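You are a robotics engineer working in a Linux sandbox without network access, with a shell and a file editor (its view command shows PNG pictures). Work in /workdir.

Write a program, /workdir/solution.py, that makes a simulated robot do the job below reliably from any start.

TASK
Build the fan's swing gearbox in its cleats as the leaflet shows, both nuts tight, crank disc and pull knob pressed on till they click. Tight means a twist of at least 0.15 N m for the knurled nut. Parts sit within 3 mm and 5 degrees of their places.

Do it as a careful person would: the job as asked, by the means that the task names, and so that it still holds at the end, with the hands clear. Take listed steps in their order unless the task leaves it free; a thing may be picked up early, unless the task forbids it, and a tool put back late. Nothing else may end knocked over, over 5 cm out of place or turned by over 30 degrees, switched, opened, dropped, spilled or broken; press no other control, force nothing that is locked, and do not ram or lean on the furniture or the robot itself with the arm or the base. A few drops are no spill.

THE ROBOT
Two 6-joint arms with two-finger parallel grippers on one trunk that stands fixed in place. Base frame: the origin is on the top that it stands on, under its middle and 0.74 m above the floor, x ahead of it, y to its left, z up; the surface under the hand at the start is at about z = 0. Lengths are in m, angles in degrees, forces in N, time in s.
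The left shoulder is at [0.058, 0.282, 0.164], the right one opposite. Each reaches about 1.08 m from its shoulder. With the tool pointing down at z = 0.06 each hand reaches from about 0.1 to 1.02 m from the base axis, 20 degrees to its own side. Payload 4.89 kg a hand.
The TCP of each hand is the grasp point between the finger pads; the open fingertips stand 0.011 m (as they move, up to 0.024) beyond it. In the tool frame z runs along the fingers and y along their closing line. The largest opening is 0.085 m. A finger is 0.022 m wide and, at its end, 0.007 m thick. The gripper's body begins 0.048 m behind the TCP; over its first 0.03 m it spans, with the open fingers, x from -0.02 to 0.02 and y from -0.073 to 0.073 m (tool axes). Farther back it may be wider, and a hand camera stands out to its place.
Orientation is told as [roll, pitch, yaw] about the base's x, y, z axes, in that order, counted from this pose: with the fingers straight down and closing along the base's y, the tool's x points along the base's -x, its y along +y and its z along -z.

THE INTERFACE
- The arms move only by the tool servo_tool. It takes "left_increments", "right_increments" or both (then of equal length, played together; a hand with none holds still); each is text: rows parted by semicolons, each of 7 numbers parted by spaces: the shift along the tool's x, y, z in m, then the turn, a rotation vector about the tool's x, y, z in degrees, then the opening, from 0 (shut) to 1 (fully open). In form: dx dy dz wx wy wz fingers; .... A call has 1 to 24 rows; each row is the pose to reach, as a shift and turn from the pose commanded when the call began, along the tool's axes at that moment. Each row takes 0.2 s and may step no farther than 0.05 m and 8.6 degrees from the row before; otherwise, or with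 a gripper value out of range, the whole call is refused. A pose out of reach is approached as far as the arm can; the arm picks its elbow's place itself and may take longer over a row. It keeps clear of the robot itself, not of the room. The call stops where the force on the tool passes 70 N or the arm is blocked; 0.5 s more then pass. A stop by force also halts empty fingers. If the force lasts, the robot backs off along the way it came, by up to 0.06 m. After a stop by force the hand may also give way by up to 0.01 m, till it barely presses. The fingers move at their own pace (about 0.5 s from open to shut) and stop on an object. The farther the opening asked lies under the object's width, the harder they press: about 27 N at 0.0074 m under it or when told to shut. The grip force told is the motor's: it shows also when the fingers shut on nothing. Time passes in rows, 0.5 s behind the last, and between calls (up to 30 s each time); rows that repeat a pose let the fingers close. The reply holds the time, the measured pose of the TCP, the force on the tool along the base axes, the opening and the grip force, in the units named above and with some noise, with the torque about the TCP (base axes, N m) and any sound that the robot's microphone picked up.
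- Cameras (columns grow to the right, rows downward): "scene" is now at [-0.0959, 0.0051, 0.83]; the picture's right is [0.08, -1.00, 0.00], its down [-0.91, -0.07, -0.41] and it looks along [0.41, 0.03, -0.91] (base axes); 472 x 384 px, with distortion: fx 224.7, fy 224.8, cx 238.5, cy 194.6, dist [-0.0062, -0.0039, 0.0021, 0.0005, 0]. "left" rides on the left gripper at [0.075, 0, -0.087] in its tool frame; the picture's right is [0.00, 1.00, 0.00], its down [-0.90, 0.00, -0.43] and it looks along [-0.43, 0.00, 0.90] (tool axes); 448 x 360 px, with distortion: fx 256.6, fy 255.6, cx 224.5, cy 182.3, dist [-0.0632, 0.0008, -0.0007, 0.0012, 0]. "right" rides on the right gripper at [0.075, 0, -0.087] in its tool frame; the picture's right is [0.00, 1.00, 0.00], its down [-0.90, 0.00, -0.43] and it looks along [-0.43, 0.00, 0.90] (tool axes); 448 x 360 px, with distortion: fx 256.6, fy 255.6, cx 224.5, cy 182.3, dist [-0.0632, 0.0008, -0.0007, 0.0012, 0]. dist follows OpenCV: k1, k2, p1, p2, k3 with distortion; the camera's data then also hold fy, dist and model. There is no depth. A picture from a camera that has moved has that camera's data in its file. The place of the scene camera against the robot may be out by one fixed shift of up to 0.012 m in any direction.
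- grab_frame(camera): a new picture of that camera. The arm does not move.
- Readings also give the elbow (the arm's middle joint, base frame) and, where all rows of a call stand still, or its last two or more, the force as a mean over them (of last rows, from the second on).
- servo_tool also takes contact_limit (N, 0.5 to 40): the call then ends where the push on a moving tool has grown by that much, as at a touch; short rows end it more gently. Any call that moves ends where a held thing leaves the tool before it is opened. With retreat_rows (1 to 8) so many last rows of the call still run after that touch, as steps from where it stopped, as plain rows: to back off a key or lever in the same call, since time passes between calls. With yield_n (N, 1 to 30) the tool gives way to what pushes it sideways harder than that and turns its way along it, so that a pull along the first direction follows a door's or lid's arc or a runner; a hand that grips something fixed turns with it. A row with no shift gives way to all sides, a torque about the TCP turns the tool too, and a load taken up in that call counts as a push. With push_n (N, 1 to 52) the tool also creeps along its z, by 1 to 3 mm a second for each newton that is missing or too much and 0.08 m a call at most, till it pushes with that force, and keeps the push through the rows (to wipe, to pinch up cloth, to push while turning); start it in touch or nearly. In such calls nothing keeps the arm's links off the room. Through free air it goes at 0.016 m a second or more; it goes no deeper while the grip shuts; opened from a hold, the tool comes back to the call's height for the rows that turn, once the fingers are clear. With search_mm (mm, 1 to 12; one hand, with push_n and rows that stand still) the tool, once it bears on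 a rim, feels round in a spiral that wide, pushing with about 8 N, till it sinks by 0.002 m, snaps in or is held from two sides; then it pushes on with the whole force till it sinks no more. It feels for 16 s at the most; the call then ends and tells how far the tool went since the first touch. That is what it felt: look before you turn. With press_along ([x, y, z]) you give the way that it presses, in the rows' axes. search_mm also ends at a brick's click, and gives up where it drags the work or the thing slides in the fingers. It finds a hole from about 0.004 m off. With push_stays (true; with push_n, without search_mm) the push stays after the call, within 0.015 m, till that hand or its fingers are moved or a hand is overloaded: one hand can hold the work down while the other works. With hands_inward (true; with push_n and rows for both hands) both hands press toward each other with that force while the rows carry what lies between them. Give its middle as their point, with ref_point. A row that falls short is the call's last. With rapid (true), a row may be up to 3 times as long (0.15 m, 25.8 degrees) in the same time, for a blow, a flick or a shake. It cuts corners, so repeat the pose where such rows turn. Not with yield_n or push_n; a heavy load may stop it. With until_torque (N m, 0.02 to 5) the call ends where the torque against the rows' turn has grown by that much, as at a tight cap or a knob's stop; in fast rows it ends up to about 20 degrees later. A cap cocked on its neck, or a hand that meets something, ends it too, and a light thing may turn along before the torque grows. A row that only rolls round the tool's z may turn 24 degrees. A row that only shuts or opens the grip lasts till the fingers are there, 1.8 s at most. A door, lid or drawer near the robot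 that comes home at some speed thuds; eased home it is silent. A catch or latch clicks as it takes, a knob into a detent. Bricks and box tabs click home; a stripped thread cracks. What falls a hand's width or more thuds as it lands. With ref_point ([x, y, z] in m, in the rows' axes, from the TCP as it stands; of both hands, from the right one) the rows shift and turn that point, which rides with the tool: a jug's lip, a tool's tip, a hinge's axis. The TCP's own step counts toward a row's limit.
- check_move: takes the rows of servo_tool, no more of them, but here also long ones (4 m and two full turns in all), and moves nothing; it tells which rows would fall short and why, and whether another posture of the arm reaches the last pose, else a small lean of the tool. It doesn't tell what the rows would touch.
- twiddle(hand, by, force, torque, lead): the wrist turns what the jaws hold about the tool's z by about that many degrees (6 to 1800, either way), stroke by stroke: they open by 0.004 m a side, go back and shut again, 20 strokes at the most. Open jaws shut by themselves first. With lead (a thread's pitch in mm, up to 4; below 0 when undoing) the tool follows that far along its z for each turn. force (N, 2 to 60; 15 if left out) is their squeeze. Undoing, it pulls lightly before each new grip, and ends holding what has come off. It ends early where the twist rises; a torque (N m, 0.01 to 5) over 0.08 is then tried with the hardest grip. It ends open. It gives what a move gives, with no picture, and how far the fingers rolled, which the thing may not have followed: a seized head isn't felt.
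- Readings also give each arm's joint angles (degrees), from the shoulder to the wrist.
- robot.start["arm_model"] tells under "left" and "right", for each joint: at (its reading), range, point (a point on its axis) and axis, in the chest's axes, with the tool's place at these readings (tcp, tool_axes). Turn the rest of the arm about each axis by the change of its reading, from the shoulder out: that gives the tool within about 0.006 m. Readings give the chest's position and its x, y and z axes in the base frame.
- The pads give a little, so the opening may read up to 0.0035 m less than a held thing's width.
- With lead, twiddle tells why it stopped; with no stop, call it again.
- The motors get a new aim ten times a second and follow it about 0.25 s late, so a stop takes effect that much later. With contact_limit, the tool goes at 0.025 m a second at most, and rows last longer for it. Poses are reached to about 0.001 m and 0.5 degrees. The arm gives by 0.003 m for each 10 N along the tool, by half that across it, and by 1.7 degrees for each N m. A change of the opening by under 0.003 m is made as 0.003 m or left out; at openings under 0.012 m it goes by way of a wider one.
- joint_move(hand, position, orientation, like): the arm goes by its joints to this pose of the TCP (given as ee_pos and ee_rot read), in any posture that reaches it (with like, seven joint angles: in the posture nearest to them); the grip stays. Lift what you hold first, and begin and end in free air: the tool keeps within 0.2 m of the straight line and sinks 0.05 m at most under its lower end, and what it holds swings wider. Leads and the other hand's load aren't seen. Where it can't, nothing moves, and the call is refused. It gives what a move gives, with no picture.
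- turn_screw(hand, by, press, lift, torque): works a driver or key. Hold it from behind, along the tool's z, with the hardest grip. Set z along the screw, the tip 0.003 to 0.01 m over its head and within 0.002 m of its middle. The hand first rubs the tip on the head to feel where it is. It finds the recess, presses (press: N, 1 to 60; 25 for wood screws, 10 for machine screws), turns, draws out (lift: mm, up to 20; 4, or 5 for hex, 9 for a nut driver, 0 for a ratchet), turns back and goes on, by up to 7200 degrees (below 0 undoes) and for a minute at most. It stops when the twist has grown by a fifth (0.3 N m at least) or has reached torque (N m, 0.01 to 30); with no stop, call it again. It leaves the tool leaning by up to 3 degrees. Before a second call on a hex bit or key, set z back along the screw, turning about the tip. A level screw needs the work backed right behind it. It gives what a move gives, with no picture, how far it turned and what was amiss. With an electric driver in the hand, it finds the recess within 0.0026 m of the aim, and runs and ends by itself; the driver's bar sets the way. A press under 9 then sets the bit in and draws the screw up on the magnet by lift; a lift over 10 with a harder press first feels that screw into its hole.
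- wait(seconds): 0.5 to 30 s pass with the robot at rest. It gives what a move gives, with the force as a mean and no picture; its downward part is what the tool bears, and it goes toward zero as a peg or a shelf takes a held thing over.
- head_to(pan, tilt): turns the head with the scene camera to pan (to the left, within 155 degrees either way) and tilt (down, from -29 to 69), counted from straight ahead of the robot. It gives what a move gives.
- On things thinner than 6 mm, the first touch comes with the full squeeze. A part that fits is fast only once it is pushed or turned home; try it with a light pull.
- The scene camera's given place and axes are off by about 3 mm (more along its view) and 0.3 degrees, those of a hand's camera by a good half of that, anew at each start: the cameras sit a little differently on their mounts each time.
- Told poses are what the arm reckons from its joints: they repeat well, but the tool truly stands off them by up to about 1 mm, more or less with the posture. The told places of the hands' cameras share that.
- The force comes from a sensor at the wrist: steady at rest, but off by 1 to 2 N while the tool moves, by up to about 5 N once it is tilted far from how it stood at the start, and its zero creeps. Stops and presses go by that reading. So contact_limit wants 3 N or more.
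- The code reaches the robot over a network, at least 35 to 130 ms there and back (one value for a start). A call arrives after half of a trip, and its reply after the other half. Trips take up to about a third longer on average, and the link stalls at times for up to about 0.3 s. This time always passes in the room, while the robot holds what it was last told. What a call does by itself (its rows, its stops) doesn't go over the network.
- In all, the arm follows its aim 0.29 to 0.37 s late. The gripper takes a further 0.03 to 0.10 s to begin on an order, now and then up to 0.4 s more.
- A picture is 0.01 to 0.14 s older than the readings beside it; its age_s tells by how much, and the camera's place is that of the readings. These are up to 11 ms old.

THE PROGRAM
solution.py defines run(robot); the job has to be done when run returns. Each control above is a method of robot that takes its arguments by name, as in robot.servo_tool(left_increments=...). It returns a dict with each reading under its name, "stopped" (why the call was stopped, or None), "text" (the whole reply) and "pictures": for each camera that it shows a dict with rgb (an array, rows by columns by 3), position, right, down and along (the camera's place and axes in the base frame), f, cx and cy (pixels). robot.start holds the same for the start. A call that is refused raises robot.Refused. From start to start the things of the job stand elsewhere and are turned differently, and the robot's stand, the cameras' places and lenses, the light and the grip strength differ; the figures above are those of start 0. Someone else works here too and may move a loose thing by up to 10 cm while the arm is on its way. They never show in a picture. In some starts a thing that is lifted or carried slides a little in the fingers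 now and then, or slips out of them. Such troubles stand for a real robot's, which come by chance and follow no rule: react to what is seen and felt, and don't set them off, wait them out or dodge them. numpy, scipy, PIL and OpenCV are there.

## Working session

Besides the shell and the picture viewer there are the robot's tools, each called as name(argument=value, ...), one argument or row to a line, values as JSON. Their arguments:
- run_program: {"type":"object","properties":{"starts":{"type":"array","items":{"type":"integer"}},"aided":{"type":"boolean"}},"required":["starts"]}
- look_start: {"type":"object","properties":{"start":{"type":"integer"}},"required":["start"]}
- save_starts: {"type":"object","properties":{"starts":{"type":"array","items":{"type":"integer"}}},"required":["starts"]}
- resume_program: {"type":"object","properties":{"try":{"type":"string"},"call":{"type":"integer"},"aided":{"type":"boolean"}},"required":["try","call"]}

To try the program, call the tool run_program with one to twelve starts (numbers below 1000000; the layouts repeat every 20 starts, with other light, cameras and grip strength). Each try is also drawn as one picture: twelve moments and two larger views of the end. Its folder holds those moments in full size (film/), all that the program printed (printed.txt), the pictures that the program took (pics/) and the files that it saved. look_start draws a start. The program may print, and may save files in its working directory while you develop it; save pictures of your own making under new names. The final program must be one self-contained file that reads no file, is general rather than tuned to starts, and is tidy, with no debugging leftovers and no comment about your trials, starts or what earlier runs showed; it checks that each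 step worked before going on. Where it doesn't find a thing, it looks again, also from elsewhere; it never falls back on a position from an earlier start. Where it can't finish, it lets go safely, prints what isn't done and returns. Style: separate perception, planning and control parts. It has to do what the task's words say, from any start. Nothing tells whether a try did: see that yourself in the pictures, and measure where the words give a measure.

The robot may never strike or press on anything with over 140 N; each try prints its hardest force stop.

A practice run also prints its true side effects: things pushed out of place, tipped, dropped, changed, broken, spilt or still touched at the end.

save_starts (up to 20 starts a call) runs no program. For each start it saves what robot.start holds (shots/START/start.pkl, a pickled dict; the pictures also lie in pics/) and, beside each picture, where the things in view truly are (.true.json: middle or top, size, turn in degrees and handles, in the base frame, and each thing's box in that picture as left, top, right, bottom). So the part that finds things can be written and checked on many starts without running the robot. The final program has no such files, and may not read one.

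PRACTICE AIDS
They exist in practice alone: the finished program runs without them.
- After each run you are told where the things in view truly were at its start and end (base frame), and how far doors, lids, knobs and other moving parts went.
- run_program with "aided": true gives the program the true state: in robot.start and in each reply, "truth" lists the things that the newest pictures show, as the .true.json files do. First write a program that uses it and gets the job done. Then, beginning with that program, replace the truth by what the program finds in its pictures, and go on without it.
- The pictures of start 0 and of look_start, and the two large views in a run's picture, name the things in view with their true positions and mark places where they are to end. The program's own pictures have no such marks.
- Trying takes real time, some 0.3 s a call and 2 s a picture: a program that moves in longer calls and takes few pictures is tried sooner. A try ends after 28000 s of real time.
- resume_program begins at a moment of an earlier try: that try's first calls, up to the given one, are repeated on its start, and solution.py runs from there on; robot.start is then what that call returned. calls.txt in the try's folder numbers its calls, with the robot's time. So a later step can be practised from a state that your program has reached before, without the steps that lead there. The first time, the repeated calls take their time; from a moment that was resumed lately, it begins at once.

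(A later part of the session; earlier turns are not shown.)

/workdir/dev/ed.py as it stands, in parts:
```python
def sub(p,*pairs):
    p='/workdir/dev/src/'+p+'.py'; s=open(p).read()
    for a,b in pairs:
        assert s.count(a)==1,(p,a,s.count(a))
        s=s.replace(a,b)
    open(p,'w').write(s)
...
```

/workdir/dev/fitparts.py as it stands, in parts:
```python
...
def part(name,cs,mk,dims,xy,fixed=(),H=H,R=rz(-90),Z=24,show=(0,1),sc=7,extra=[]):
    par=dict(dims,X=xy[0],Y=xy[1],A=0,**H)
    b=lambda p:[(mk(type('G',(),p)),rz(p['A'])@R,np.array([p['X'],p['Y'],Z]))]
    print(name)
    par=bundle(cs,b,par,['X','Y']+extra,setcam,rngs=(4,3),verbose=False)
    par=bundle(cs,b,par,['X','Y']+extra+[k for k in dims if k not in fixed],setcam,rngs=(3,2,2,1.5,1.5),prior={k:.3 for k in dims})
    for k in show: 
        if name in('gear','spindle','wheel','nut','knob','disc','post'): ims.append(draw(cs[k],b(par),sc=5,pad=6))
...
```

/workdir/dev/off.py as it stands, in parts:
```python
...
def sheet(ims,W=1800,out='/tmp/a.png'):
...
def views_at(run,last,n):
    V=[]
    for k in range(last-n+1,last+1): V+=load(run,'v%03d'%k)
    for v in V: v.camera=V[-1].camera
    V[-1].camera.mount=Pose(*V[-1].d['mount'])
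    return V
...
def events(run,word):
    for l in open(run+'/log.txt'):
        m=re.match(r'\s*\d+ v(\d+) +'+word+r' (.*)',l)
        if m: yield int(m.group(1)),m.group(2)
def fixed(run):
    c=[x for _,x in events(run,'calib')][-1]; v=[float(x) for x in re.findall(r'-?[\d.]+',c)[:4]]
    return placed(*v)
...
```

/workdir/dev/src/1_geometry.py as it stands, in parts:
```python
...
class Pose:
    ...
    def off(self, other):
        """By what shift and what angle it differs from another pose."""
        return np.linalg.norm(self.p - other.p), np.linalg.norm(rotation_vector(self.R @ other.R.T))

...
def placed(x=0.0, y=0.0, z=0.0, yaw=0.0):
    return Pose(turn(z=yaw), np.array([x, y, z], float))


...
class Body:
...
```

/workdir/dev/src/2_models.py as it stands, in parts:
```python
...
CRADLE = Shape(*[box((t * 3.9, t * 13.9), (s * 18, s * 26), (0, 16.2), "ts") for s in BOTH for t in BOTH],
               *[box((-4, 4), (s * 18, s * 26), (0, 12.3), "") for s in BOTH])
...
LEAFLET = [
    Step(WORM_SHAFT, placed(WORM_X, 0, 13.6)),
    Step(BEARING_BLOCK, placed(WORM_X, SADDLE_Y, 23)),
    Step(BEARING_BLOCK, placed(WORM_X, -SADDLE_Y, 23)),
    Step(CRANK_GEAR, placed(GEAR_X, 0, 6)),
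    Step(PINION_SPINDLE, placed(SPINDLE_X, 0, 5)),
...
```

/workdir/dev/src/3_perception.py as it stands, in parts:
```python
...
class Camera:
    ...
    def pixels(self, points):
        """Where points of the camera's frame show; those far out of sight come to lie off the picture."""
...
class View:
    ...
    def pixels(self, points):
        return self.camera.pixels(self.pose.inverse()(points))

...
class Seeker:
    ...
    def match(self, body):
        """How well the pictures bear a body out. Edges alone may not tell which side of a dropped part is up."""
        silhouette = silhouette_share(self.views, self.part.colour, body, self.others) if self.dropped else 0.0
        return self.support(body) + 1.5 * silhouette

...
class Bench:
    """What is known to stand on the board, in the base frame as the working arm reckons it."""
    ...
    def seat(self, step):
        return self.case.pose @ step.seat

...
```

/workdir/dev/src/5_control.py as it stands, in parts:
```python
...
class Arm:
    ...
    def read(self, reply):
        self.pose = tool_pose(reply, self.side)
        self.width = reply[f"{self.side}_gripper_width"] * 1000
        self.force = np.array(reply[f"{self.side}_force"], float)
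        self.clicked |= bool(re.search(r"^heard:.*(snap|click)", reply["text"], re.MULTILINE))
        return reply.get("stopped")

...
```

View /tmp/a.png

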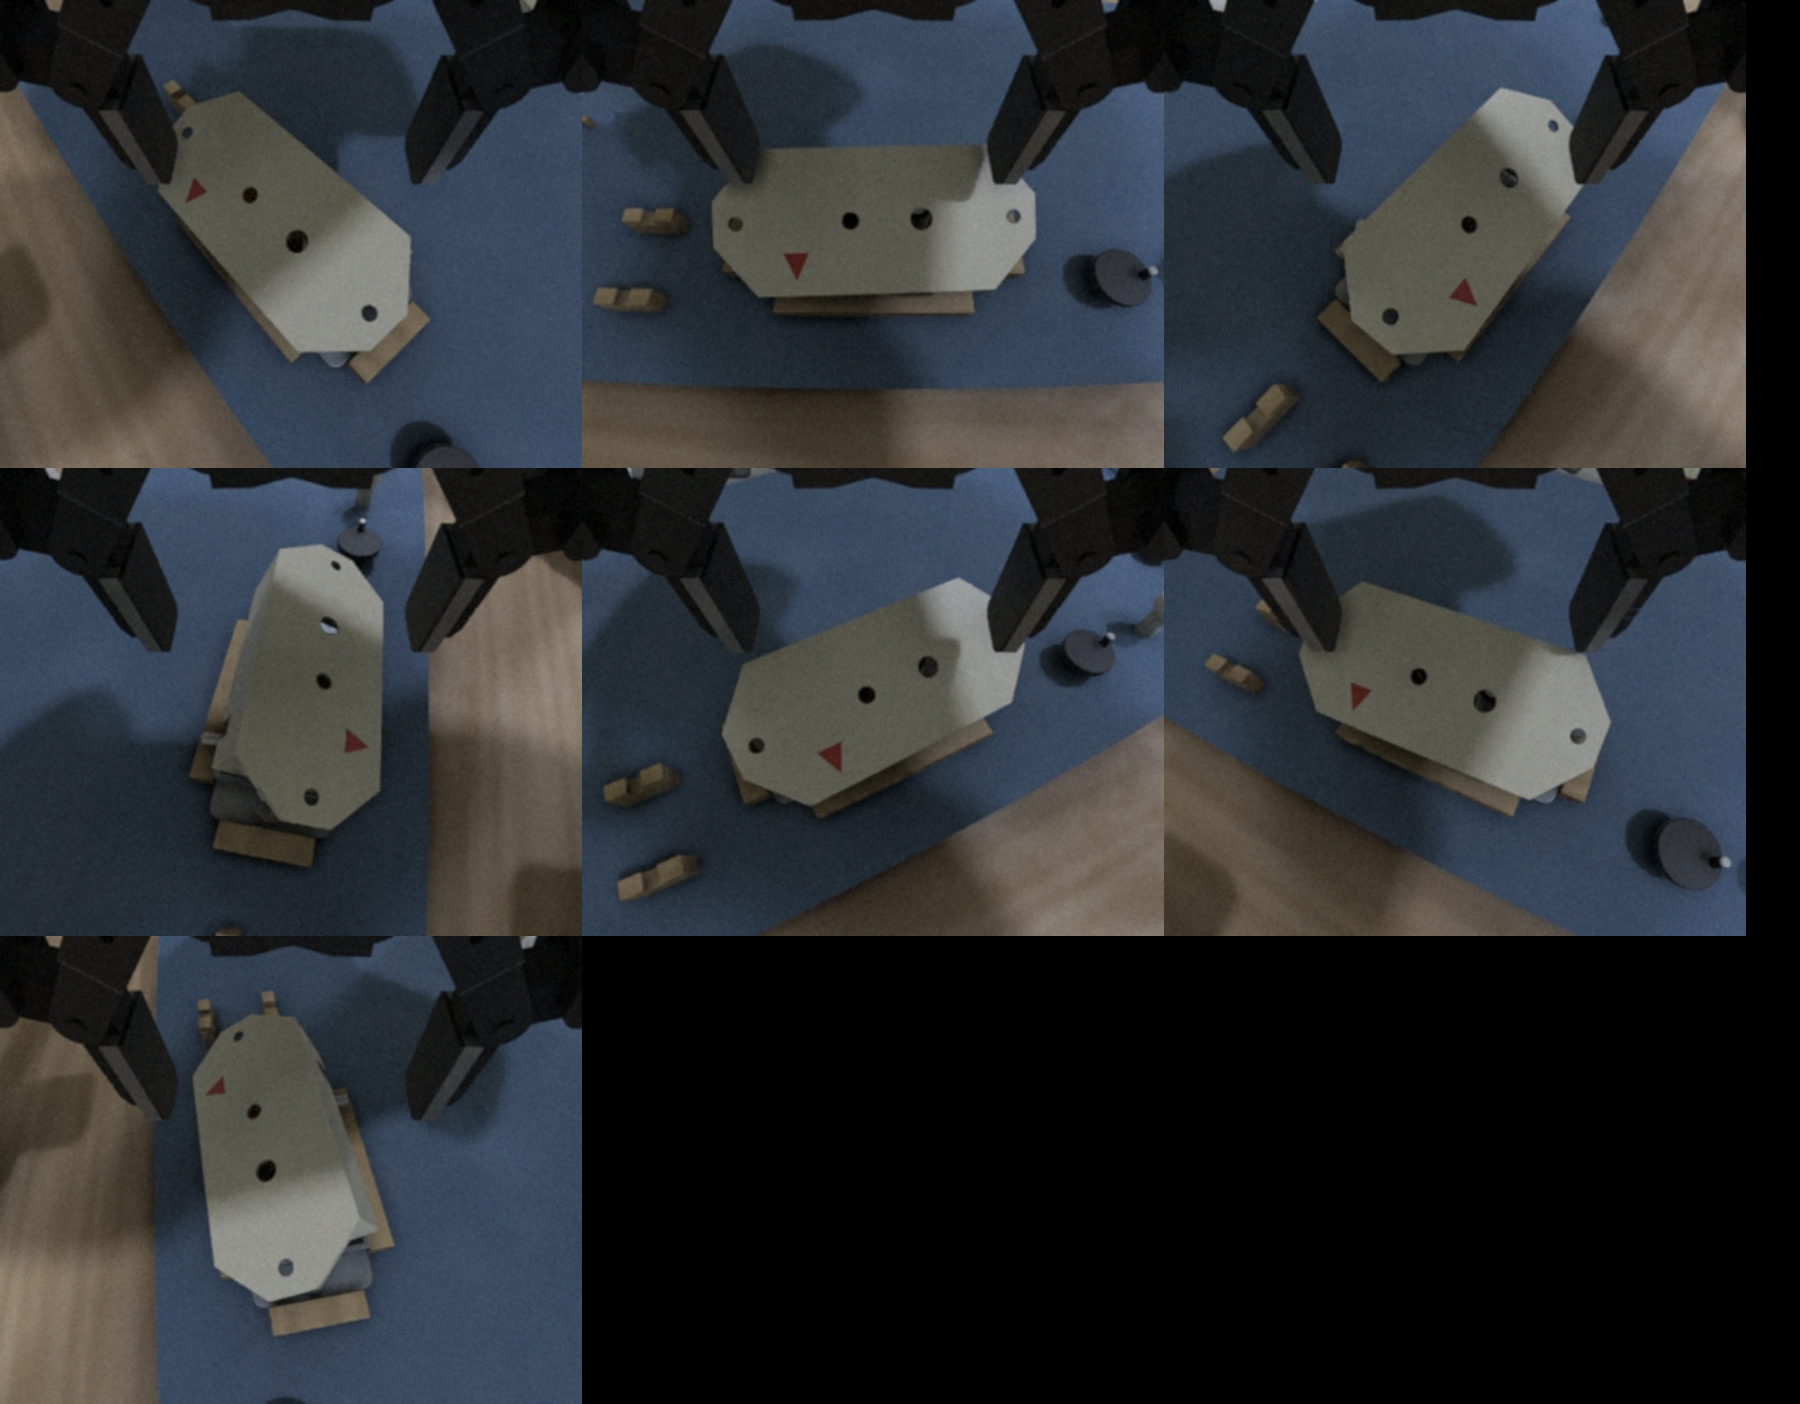

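```bash
cd /workdir; sed -n 66,80p runs/027_start13/log.txt | cut -c1-200; sed -n 465,475p runs/027_start13/calls.txt | cut -c1-900; ls runs | cut -d_ -f1 | uniq -c | tr '\n' ' '
```

```text
 521 v103   slid True 0.00 m0.81 est [241.2 -24.8  90.2] yaw -0.0 tilt 0.2  TRUE [241, -26] z91 yaw -90 tilt 5
 527 v103   descend False foot [-9.7  0.4 29. ] F [-0.1 -1.1  2.8]
 542 v106 misfit clutch ring [ 0.3 -0.1  0. ] 0.4deg e0.63 c0.68 case [0.2 0.1] -0.1  TRUE [242, -26] z54 yaw -90 tilt 0
 542 v106 built clutch ring call 442
 555 v109 confirm cover 3 [ 316.8 -184.8   24.3] yaw -90.1 tilt 0.0 e0.78 c0.65 b0.67 TRUE [317, -185] z24 yaw -90 tilt 0
 570 v111   load d [-0.2 -0.  -0. ] [ 0.3 -0.2 -0.1] e0.77 est [ 316.3 -184.6   24.6] yaw -90.2 tilt 0.5  TRUE [317, -185] z24 yaw -90 tilt 0
 572 v111 take True cover yaw 90 -> 90 lean 0 -> 0 hold [ 0.   0.  33.1] w 57.9 call 467
 572 v112   slid True 0.25 m0.88 est [ 316.2 -184.7   50.5] yaw -90.2 tilt 0.5  TRUE [316, -185] z50 yaw -90 tilt 0
 575 v112    >> servo_tool 470 ['stopped in row 8 (right hand): the held thing left the tool; the commanded pose is now the measured one']
 575 v112 lower False call 470
 578 v112 put_aside None call 473
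 588 v115 misfit cover None case [0.4 0.2] -0.1  TRUE [235, -35] z36 yaw -88 tilt 27
 600 v119 misfit cover None case [0.3 0.1] -0.1  TRUE [235, -35] z36 yaw -88 tilt 27
 615 v124 discover {} gone []
 645 v129 discover {} gone []
465 569.6 s grab_frame
466 571.2 s servo_tool
467 572.4 s servo_tool
468 572.5 s grab_frame
469 572.5 s check_move
470 574.6 s servo_tool
471 575.8 s servo_tool
472 577.3 s servo_tool
473 578.2 s servo_tool
474 579.4 s servo_tool
475 579.5 s check_move
      1 002       1 003       1 004       1 005       1 006       1 007       1 008       1 009       1 010       1 011       1 012       1 013       1 014       1 015       4 016       1 017       3 018       8 019      12 020      12 021      12 022      12 023      12 024       1 025       1 026       5 027 
```

```bash
cd /workdir; cat dev/inject_drops.py | cut -c1-400; for r in runs/02[0-4]_*; do echo "$r: $(grep -c INJECTED $r/log.txt) inj [$(grep INJECTED $r/log.txt | awk '{print $(NF-1)$NF}' | tr '\n' ' ')] $(grep -o 'Stopped.*\|is built' $r/log.txt | head -1)"; done
```

```text
# ---- development only: drops parts on purpose
_F={(0.53, 0.303): 11, (0.565, 0.329): 14, (0.528, 0.325): 15, (0.499, 0.257): 17, (0.583, 0.404): 5, (0.591, 0.277): 4, (0.659, 0.38): 9, (0.507, 0.458): 3, (0.624, 0.282): 10, (0.502, 0.25): 12, (0.411, 0.522): 1, (0.576, 0.404): 2, (0.6, 0.298): 18, (0.561, 0.267): 13, (0.665, 0.366): 7, (0.512, 0.229): 19, (0.507, 0.239): 6, (0.51, 0.233): 16, (0.533, 0.291): 8}
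_done=set(); _rng=np.random.default_rng()
_lower=Builder.lower
def _inj(s,st,goal):
    k=_F.get(tuple(round(float(x),3) for x in _R.start['left_ee_pos'][:2]),0); i=LEAFLET.index(st)
    if i not in _done and (i%3==k%3 or (i==0 and k%2)):
        _done.add(i); a=s.arm; here=a.aim; there=goal@s.held.pose.inverse()
        z=s.floor-(here@s.held.pose).p[2]+here.p[2]; d=(there.p-here.p)*[1,1,0]; far=_rng.uniform(10,min(90,np.linalg.norm(d))); u=unit(d)
        top=here.at_height(z); a.move(top); w=a.width
        poses=[top.shifted(u*x) for x in np.arange(1,5)*max(far/2,1)]; rows=a.rows(poses); key=list(rows)[0]; R=rows[key].split(';')
        R=[R[0]]+[r.rsplit(' ',1)[0]+' %.3f'%min(1,(w+12)/85) for r in R[1:]]
        a.read(a.robot.servo_tool(**{key:';'.join(R)})); a.aim=a.pose; a.opening=min(85,w+12)
        _say('INJECTED',st.part.name,'%.0f'%far)
    return _lower(s,st,goal)
Builder.lower=_inj
runs/020_start1: 0 inj [] is built
runs/020_start11: 0 inj [] is built
runs/020_start13: 0 inj [] is built
runs/020_start14: 0 inj [] is built
runs/020_start15: 0 inj [] is built
runs/020_start16: 0 inj [] is built
runs/020_start17: 0 inj [] is built
runs/020_start18: 0 inj [] is built
runs/020_start19: 0 inj [] is built
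runs/020_start3: 0 inj [] is built
runs/020_start4: 0 inj [] is built
runs/020_start6: 0 inj [] is built
runs/021_start1: 0 inj [] Stopped: the bearing block cannot be taken where it lies.
runs/021_start10: 0 inj [] is built
runs/021_start12: 0 inj [] is built
runs/021_start13: 0 inj [] is built
runs/021_start14: 0 inj [] is built
runs/021_start15: 0 inj [] is built
runs/021_start17: 0 inj [] Stopped: the bearing block cannot be taken where it lies.
runs/021_start2: 0 inj [] is built
runs/021_start5: 0 inj [] is built
runs/021_start7: 0 inj [] is built
runs/021_start8: 0 inj [] is built
runs/021_start9: 0 inj [] is built
runs/022_start1: 0 inj [] is built
runs/022_start10: 2 inj [block60 nut50 ] is built
runs/022_start12: 2 inj [block-60 disc50 ] is built
runs/022_start13: 2 inj [wheel70 knob-50 ] is built
runs/022_start14: 2 inj [ring70 nut-60 ] is built
runs/022_start15: 2 inj [gear60 disc-50 ] is built
runs/022_start17: 0 inj [] is built
runs/022_start2: 1 inj [shaft0 ] Stopped: the worm shaft was not found.
runs/022_start5: 11 inj [block0 block0 gear0 spindle0 wheel0 ring0 cover0 nut0 nut0 disc0 knob0 ] is built
runs/022_start7: 9 inj [gear0 spindle0 wheel0 ring0 cover0 nut0 nut0 disc0 knob0 ] is built
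runs/022_start8: 4 inj [wheel0 ring0 cover0 nut0 ] Stopped: the knurled nut cannot be taken where it lies.
runs/022_start9: 2 inj [spindle45 knob45 ] is built
runs/023_start1: 5 inj [shaft19 block13 spindle59 cover47 disc54 ] Stopped: the crank disc cannot be taken where it lies.
runs/023_start11: 1 inj [shaft63 ] Stopped: the worm shaft was not found.
runs/023_start13: 5 inj [shaft40 block87 spindle35 cover64 disc72 ] is built
runs/023_start15: 1 inj [shaft67 ] Stopped: the worm shaft cannot be taken where it lies.
runs/023_start17: 5 inj [shaft36 block47 wheel38 nut83 knob15 ] is built
runs/023_start2: 4 inj [block81 wheel23 nut14 knob67 ] is built
runs/023_start3: 4 inj [shaft73 gear87 ring82 nut75 ] is built
runs/023_start4: 4 inj [block53 spindle17 cover53 disc90 ] Stopped: the crank disc would not go on.
runs/023_start5: 5 inj [shaft48 block16 wheel77 nut35 knob29 ] is built
runs/023_start6: 4 inj [shaft62 gear14 ring76 nut60 ] is built
runs/023_start7: 1 inj [shaft86 ] Stopped: the worm shaft was not found.
runs/023_start9: 4 inj [shaft41 gear56 ring52 nut71 ] is built
runs/024_start1: 2 inj [nothing9 disc60 ] is built
runs/024_start11: 3 inj [shaft22 nothing0 disc64 ] is built
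runs/024_start13: 4 inj [shaft51 nothing0 nopressFalse nopressFalse ] Stopped: the pull knob could not be made fast.
runs/024_start15: 3 inj [shaft49 spindle90 disc26 ] is built
runs/024_start2: 2 inj [nothing0 nopressFalse ] Stopped: the pull knob could not be made fast.
runs/024_start3: 2 inj [wormshaft nopressFalse ] is built
runs/024_start4: 0 inj [] Stopped: the bearing block would not go on.
runs/024_start5: 2 inj [wormshaft nothing0 ] is built
runs/024_start6: 3 inj [shaft18 block90 disc7 ] is built
runs/024_start7: 3 inj [wormshaft (400.0,0.0) disc60 ] is built
runs/024_start8: 1 inj [shaft63 ] Stopped: the worm shaft cannot be taken where it lies.
runs/024_start9: 2 inj [shaft15 gear110 ] Stopped: the large crank gear would not go on.
```

```bash
cd /workdir; for r in 020_start13 020_start17 021_start1 021_start13 021_start17 020_start1; do echo == $r; grep -B3 -A4 "left the tool" runs/$r/log.txt | cut -c1-165; done | head -120
```

```text
== 020_start13
 261 v046 misfit bearing block [-0.6  0.5  0.5] 0.7deg e0.62 c0.77 case [-0.   0.1] -0.1  TRUE [223, -4] z47 yaw -90 tilt 0
 261 v046 built bearing block call 207
 269 v049 confirm large crank gear 3 [321.6  90.3  23.6] yaw -0.0 tilt 0.0 e0.61 c0.77 b0.98 TRUE [322, 90] z24 yaw -90 tilt 0
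 283 v050    >> servo_tool 227 ['stopped in row 2 (left hand): the held thing left the tool; the commanded pose is now the measured one']
 283 v050 take False large crank gear yaw 0 -> -0 lean 0 -> 0 hold [ 0.   0.  42.1] w 5.6 call 227
 287 v050 put_aside None call 230
 297 v053 misfit large crank gear None case [-0.  -0.1] -0.1  TRUE [322, 90] z24 yaw -87 tilt 0
 309 v057 misfit large crank gear None case [-0.1  0. ] -0.1  TRUE [322, 90] z24 yaw -87 tilt 0
== 020_start17
 311 v058 confirm pinion spindle 3 [326.8 159.8  24.3] yaw -0.0 tilt 0.0 e0.71 c0.72 b1.00 TRUE [327, 160] z24 yaw -90 tilt 0
 324 v059 take True pinion spindle yaw 0 -> 60 lean 0 -> 0 hold [ 0.   0.  58.1] w 5.9 call 267
 324 v060   hold d [-0.   0.4 -0. ] [-0.5 -0.   0. ] e0.71 est [326.8 160.3  50.7] yaw 0.0 tilt 0.5  TRUE [327, 160] z51 yaw -90 tilt 0
 326 v060    >> servo_tool 270 ['stopped in row 7 (left hand): the held thing left the tool; the commanded pose is now the measured one']
 326 v060 lower False call 270
 329 v060 put_aside None call 273
 338 v063 misfit pinion spindle None case [0.5 0.3] -0.0  TRUE [304, 108] z24 yaw -78 tilt 0
 349 v067 misfit pinion spindle None case [0.3 0.2] -0.0  TRUE [304, 108] z24 yaw -78 tilt 0
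--
 595 v113 misfit cover [-0.2  0.   0.8] 0.5deg e0.68 c0.74 case [0.4 0.2] 0.0  TRUE [242, -35] z36 yaw -90 tilt 0
 595 v113 built cover call 504
 604 v116 confirm knurled nut 3 [ 267.1 -284.9   24.2] yaw 0.0 tilt 0.0 e0.73 c0.83 b0.98 TRUE [267, -285] z24 yaw -90 tilt 0
 620 v117    >> servo_tool 526 ['stopped in row 1 (right hand): the held thing left the tool; the commanded pose is now the measured one']
 620 v117 take False knurled nut yaw 0 -> -0 lean 0 -> 0 hold [ 0.   0.  27.8] w 13.1 call 526
 624 v117 put_aside None call 529
 634 v120 misfit knurled nut None case [0.2 0.2] 0.0  TRUE [207, -285] z24 yaw -90 tilt 0
 645 v124 misfit knurled nut None case [0.  0.4] 0.2  TRUE [207, -285] z24 yaw -90 tilt 0
== 021_start1
 355 v050 take True worm shaft yaw 83 -> 90 lean 0 -> 1 hold [ 0.   0.  16.8] w 72.1 call 253
 355 v051   slid True 0.0 m0.86 est [349.   95.8  51.6] yaw 82.8 tilt 0.6  TRUE [349, 93] z48 yaw 89 tilt 142
 357 v052   slid True 0.0 m0.61 est [242.2  93.9  55. ] yaw 90.6 tilt 0.8  TRUE [242, 91] z51 yaw 97 tilt 142
 365 v052    >> servo_tool 261 ['stopped in row 16 (left hand): the held thing left the tool; the commanded pose is now the measured one']
 365 v052   descend True foot [-32.3   0.3  11.4] F [1.4 0.2 1.3]
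 365 v052 lower False call 261
 369 v052 put_aside None call 264
 378 v055 misfit worm shaft None case [ 0.7 -0.4] 0.2  TRUE [239, 96] z33 yaw 106 tilt 126
--
 459 v068   descend True foot [-31.4   0.   17.3] F [-1.4  2.   0.9]
 461 v069   slid True 0.0 m0.60 est [242.1  94.4  48.9] yaw -89.9 tilt 0.2  TRUE [242, 95] z41 yaw 101 tilt 126
 468 v069   descend True foot [-32.    2.1  16.8] F [-0.4 -0.4  1.4]
 470 v069    >> servo_tool 341 ['stopped in row 4 (left hand): the held thing left the tool; the commanded pose is now the measured one']
 470 v069 lower False call 341
 474 v069 put_aside None call 344
 483 v072 misfit worm shaft [-0.3  0.8  0.4] 0.3deg e0.73 c0.77 case [0.6 0.1] -0.4  TRUE [243, 96] z35 yaw 90 tilt 120
 483 v072 built worm shaft call 354
--
 504 v077   load d [-0. -0. -0.] [ 0.1 -0.  -0. ] e0.80 est [262.3 249.8  24.3] yaw 89.9 tilt 0.3  TRUE [262, 250] z24 yaw -90 tilt 0
 507 v077 take True bearing block yaw 0 -> -0 lean 0 -> 0 hold [ 0.   0.  26.8] w 22.8 call 375
 507 v078   slid True 0.0 m0.87 est [262.1 250.1  51.8] yaw 89.9 tilt 0.3  TRUE [262, 250] z51 yaw -90 tilt 0
 509 v078    >> servo_tool 378 ['stopped in row 4 (left hand): the held thing left the tool; the commanded pose is now the measured one']
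 509 v078 lower False call 378
 513 v078 put_aside None call 381
 523 v081 misfit bearing block None case [0.5 0.1] -0.4  TRUE [261, 223] z24 yaw -90 tilt 0
 535 v085 misfit bearing block None case [0.5 0. ] -0.4  TRUE [261, 223] z24 yaw -90 tilt 0
== 021_start13
 574 v107 built cover call 466
 583 v110 confirm knurled nut 3 [ 266.7 -285.    23.7] yaw -0.0 tilt 0.0 e0.77 c0.81 b0.98 TRUE [267, -285] z24 yaw -90 tilt 0
 596 v112   load d [ 0. -0.  0.] [ 0. -0. -0.] e0.77 est [ 266.7 -285.1   23.7] yaw -0.0 tilt 0.1  TRUE [267, -285] z24 yaw -90 tilt 1
 598 v112    >> servo_tool 486 ['stopped in row 4 (right hand): the held thing left the tool; the commanded pose is now the measured one']
 598 v112 take False knurled nut yaw 0 -> -0 lean 0 -> 0 hold [ 0.   0.  27.8] w 13.1 call 486
 602 v112 put_aside None call 489
 612 v115 misfit knurled nut None case [-0.2 -0.1] 0.2  TRUE [267, -285] z24 yaw -90 tilt 0
 623 v119 misfit knurled nut None case [-0.   0.3] 0.5  TRUE [267, -285] z24 yaw -90 tilt 0
== 021_start17
 191 v034   load d [-0.  0. -0.] [ 0.1 -0.  -0. ] e0.66 est [262.1 150.6  24.2] yaw 89.8 tilt 0.2  TRUE [262, 150] z24 yaw -90 tilt 0
 194 v034 take True bearing block yaw -0 -> 0 lean 0 -> 0 hold [ 0.   0.  26.8] w 22.9 call 149
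 194 v035   slid True 0.0 m0.80 est [262.2 150.5  50.9] yaw 89.8 tilt 0.2  TRUE [262, 150] z51 yaw -90 tilt 0
 195 v035    >> servo_tool 152 ['stopped in row 4 (left hand): the held thing left the tool; the commanded pose is now the measured one']
 195 v035 lower False call 152
 199 v035 put_aside None call 155
 208 v038 misfit bearing block None case [-0.   0.1] 0.0  TRUE [263, 111] z24 yaw -90 tilt 0
 220 v042 misfit bearing block None case [-0.   0.1] 0.0  TRUE [263, 111] z24 yaw -90 tilt 0
== 020_start1
 591 v085 confirm worm wheel 3 [328.6 141.7  24.4] yaw 0.0 tilt 0.1 e0.77 c0.75 b0.83 TRUE [329, 142] z24 yaw -90 tilt 0
 610 v086 take True worm wheel yaw 0 -> -90 lean 0 -> 0 hold [ 3.5 -0.  34.6] w 16.0 call 843
 610 v087   hold d [-0.7 -0.  -0.1] [-0. -0.  0.] e0.76 est [328.7 142.   51.3] yaw -0.0 tilt 0.1  TRUE [329, 142] z51 yaw -90 tilt 1
 612 v087    >> servo_tool 846 ['stopped in row 7 (left hand): the held thing left the tool; the commanded pose is now the measured one']
 612 v087 lower False call 846
 616 v087 put_aside None call 849
 625 v090 misfit worm wheel None case [-0.4 -0.1] 0.0  TRUE [304, 124] z24 yaw -126 tilt 0
 637 v094 misfit worm wheel None case [-0.5 -0.2] 0.0  TRUE [304, 124] z24 yaw -126 tilt 0
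```

```bash
cd /workdir; for r in 022_start2 022_start8 023_start1 023_start4 023_start7 023_start11 023_start15 024_start8 021_start1 021_start17; do echo == $r; grep "misfit.*None" runs/$r/log.txt | tail -2 | cut -c1-140; done
```

```text
== 022_start2
 165 v027 misfit worm shaft None case [0. 0.] 0.0  TRUE [226, 142] z33 yaw 105 tilt 131
 176 v031 misfit worm shaft None case [-0.1  0.1] 0.0  TRUE [226, 142] z33 yaw 105 tilt 131
== 022_start8
 731 v158 misfit knurled nut None case [0.1 0.2] -0.1  TRUE [261, -274] z24 yaw 90 tilt 180
 742 v162 misfit knurled nut None case [-0.1  0.6] 0.1  TRUE [261, -274] z24 yaw 90 tilt 180
== 023_start1
1883 v270 misfit crank disc None case [-0.3  0.2] 0.1  TRUE [249, 56] z58 yaw -103 tilt 49
1896 v274 misfit crank disc None case [-0.2  0.3] -0.0  TRUE [249, 56] z58 yaw -103 tilt 49
== 023_start4
1484 v214 misfit crank disc None case [-0.8 -0.1] -0.8  TRUE [266, -152] z16 yaw 89 tilt 161
1495 v218 misfit crank disc None case [-1.  -0.1] -0.8  TRUE [266, -152] z16 yaw 89 tilt 161
== 023_start7
 173 v027 misfit worm shaft None case [-0.1  0. ] 0.0  TRUE [235, 37] z31 yaw -83 tilt 37
 185 v031 misfit worm shaft None case [-0.1  0.1] 0.0  TRUE [235, 37] z31 yaw -83 tilt 37
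== 023_start11
 160 v027 misfit worm shaft None case [-0.  -0.1] -0.1  TRUE [225, 40] z30 yaw 70 tilt 119
 171 v031 misfit worm shaft None case [-0.   0.1] -0.1  TRUE [225, 40] z30 yaw 70 tilt 119
== 023_start15
 168 v027 misfit worm shaft None case [ 0.1 -0.2] 0.0  TRUE [244, 52] z22 yaw 68 tilt 116
 180 v031 misfit worm shaft None case [ 0.1 -0.2] 0.0  TRUE [244, 52] z22 yaw 68 tilt 116
== 024_start8
 150 v027 misfit worm shaft None case [ 0.2 -0. ] 0.0  TRUE [238, 62] z19 yaw -156 tilt 67
 161 v031 misfit worm shaft None case [ 0.2 -0. ] 0.0  TRUE [238, 62] z19 yaw -156 tilt 67
== 021_start1
 523 v081 misfit bearing block None case [0.5 0.1] -0.4  TRUE [261, 223] z24 yaw -90 tilt 0
 535 v085 misfit bearing block None case [0.5 0. ] -0.4  TRUE [261, 223] z24 yaw -90 tilt 0
== 021_start17
 208 v038 misfit bearing block None case [-0.   0.1] 0.0  TRUE [263, 111] z24 yaw -90 tilt 0
 220 v042 misfit bearing block None case [-0.   0.1] 0.0  TRUE [263, 111] z24 yaw -90 tilt 0
```

```bash
cd /workdir; cp -r dev/src dev/src_v5; cat dev/ed.py; cat > dev/cases.py <<'E'
exec(open('/workdir/dev/off.py').read())
import time
def bench_at(run,last,step):
    """bench from the log and the truth at a view"""
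    V=views_at(run,last,1); side=V[0].side
    cal=[x for _,x in events(run,'calib')]; c=cal[0 if side=='right' else 1]; fx=placed(*[float(x) for x in re.findall(r'-?[\d.]+',c)[:4]])
    b=Bench(fx); n=len([1 for k,_ in events(run,'built') if k<=last])
    for st in LEAFLET[:n]: b.fitted[st]=Body(st.part.shape,b.seat(st))
    b.cradle=Body(CRADLE,fx@placed(-120,-15,0))
    known={}
    for l in open(run+'/log.txt'):
        m=re.match(r'\s*\d+ v(\d+) +discover (\{.*\}) gone',l)
        if m and int(m.group(1))<=last: known.update(eval(m.group(2)))
    for k,p in known.items():
        st=LEAFLET[int(re.sub(r'\D','',k))]
        if st not in b.fitted and st is not step: b.loose[st]=Body(st.part.shape,placed(p[0],p[1],fx.p[2],fx.yaw))
    return b,LEAFLET[n]
CASES=[('022_start2',31,0,(226,142)),('023_start1',274,10,(249,56)),('023_start7',31,0,(235,37)),('023_start11',31,0,(225,40)),('023_start15',31,0,(244,52)),('024_start8',31,0,(238,62)),('027_start13',119,7,(235,-35)),('027_start4',49,1,(279,35)),('021_start17',42,1,(263,111))]
E
cat > /tmp/v.py <<'E'
exec(open('/workdir/dev/cases.py').read())
ims=[]
for run,last,i,xy in CASES[:6]:
    run='runs/'+run; V=views_at(run,last,4); b,_=bench_at(run,last,LEAFLET[i])
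    for v in V:
        c=v.pixels(np.array([*xy,40.])).astype(int); im=np.pad(v.d['pic']['rgb'],((80,80),(80,80),(0,0)))[c[1]+5:c[1]+155,c[0]+5:c[0]+155,::-1]
        ims.append(cv2.resize(im[::-1,::-1].copy(),None,fx=1.5,fy=1.5,interpolation=cv2.INTER_CUBIC))
sheet(ims)
E
python /tmp/v.py
```

```text
def sub(p,*pairs):
    p='/workdir/dev/src/'+p+'.py'; s=open(p).read()
    for a,b in pairs:
        assert s.count(a)==1,(p,a,s.count(a))
        s=s.replace(a,b)
    open(p,'w').write(s)
def block(p,start,end,new):
    p='/workdir/dev/src/'+p+'.py'; s=open(p).read(); i=s.index(start); j=s.index(end,i) if end else len(s)
    open(p,'w').write(s[:i]+new+s[j:])Traceback (most recent call last):
  File "/tmp/v.py", line 7, in <module>
    ims.append(cv2.resize(im[::-1,::-1].copy(),None,fx=1.5,fy=1.5,interpolation=cv2.INTER_CUBIC))
               ~~~~~~~~~~^^^^^^^^^^^^^^^^^^^^^^^^^^^^^^^^^^^^^^^^^^^^^^^^^^^^^^^^^^^^^^^^^^^^^^^
cv2.error: OpenCV(4.12.0) /io/opencv/modules/imgproc/src/resize.cpp:4208: error: (-215:Assertion failed) !ssize.empty() in function 'resize'
```

View /tmp/a.png

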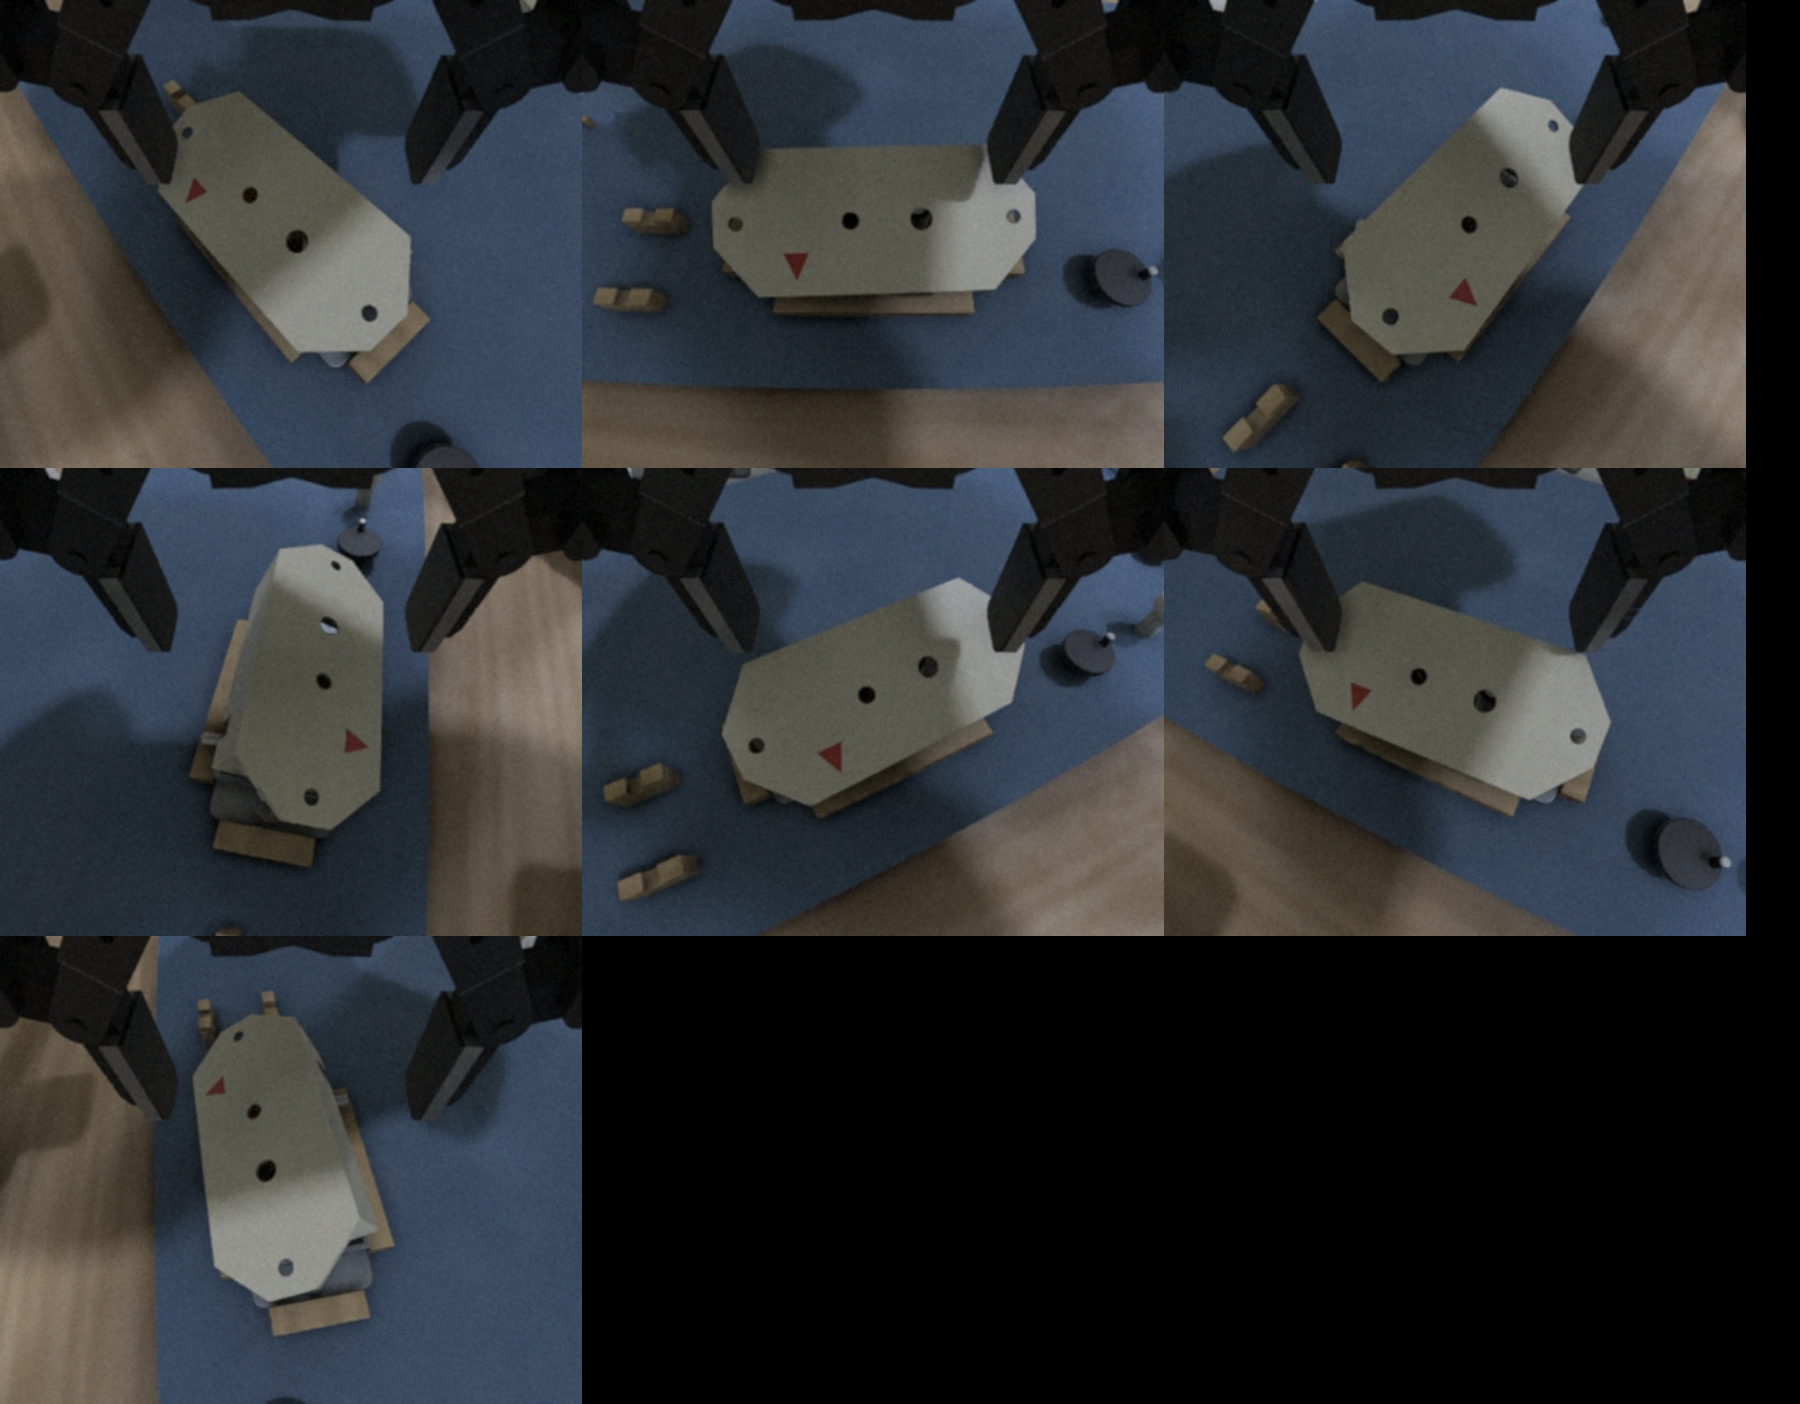

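```bash
cd /workdir; cat > /tmp/v.py <<'E'
exec(open('/workdir/dev/cases.py').read())
ims=[]
for run,last,i,xy in CASES[:6]:
    run='runs/'+run; V=views_at(run,last,4)
    for v in V:
        c=np.clip(v.pixels(np.array([*xy,40.])),0,[447,359]).astype(int); im=np.pad(v.d['pic']['rgb'],((80,80),(80,80),(0,0)))[c[1]+5:c[1]+155,c[0]+5:c[0]+155,::-1]
        ims.append(cv2.resize(im[::-1,::-1].copy(),None,fx=1.3,fy=1.3,interpolation=cv2.INTER_CUBIC))
sheet(ims,W=1560)
E
python /tmp/v.py && echo ok
```

```text
ok
```

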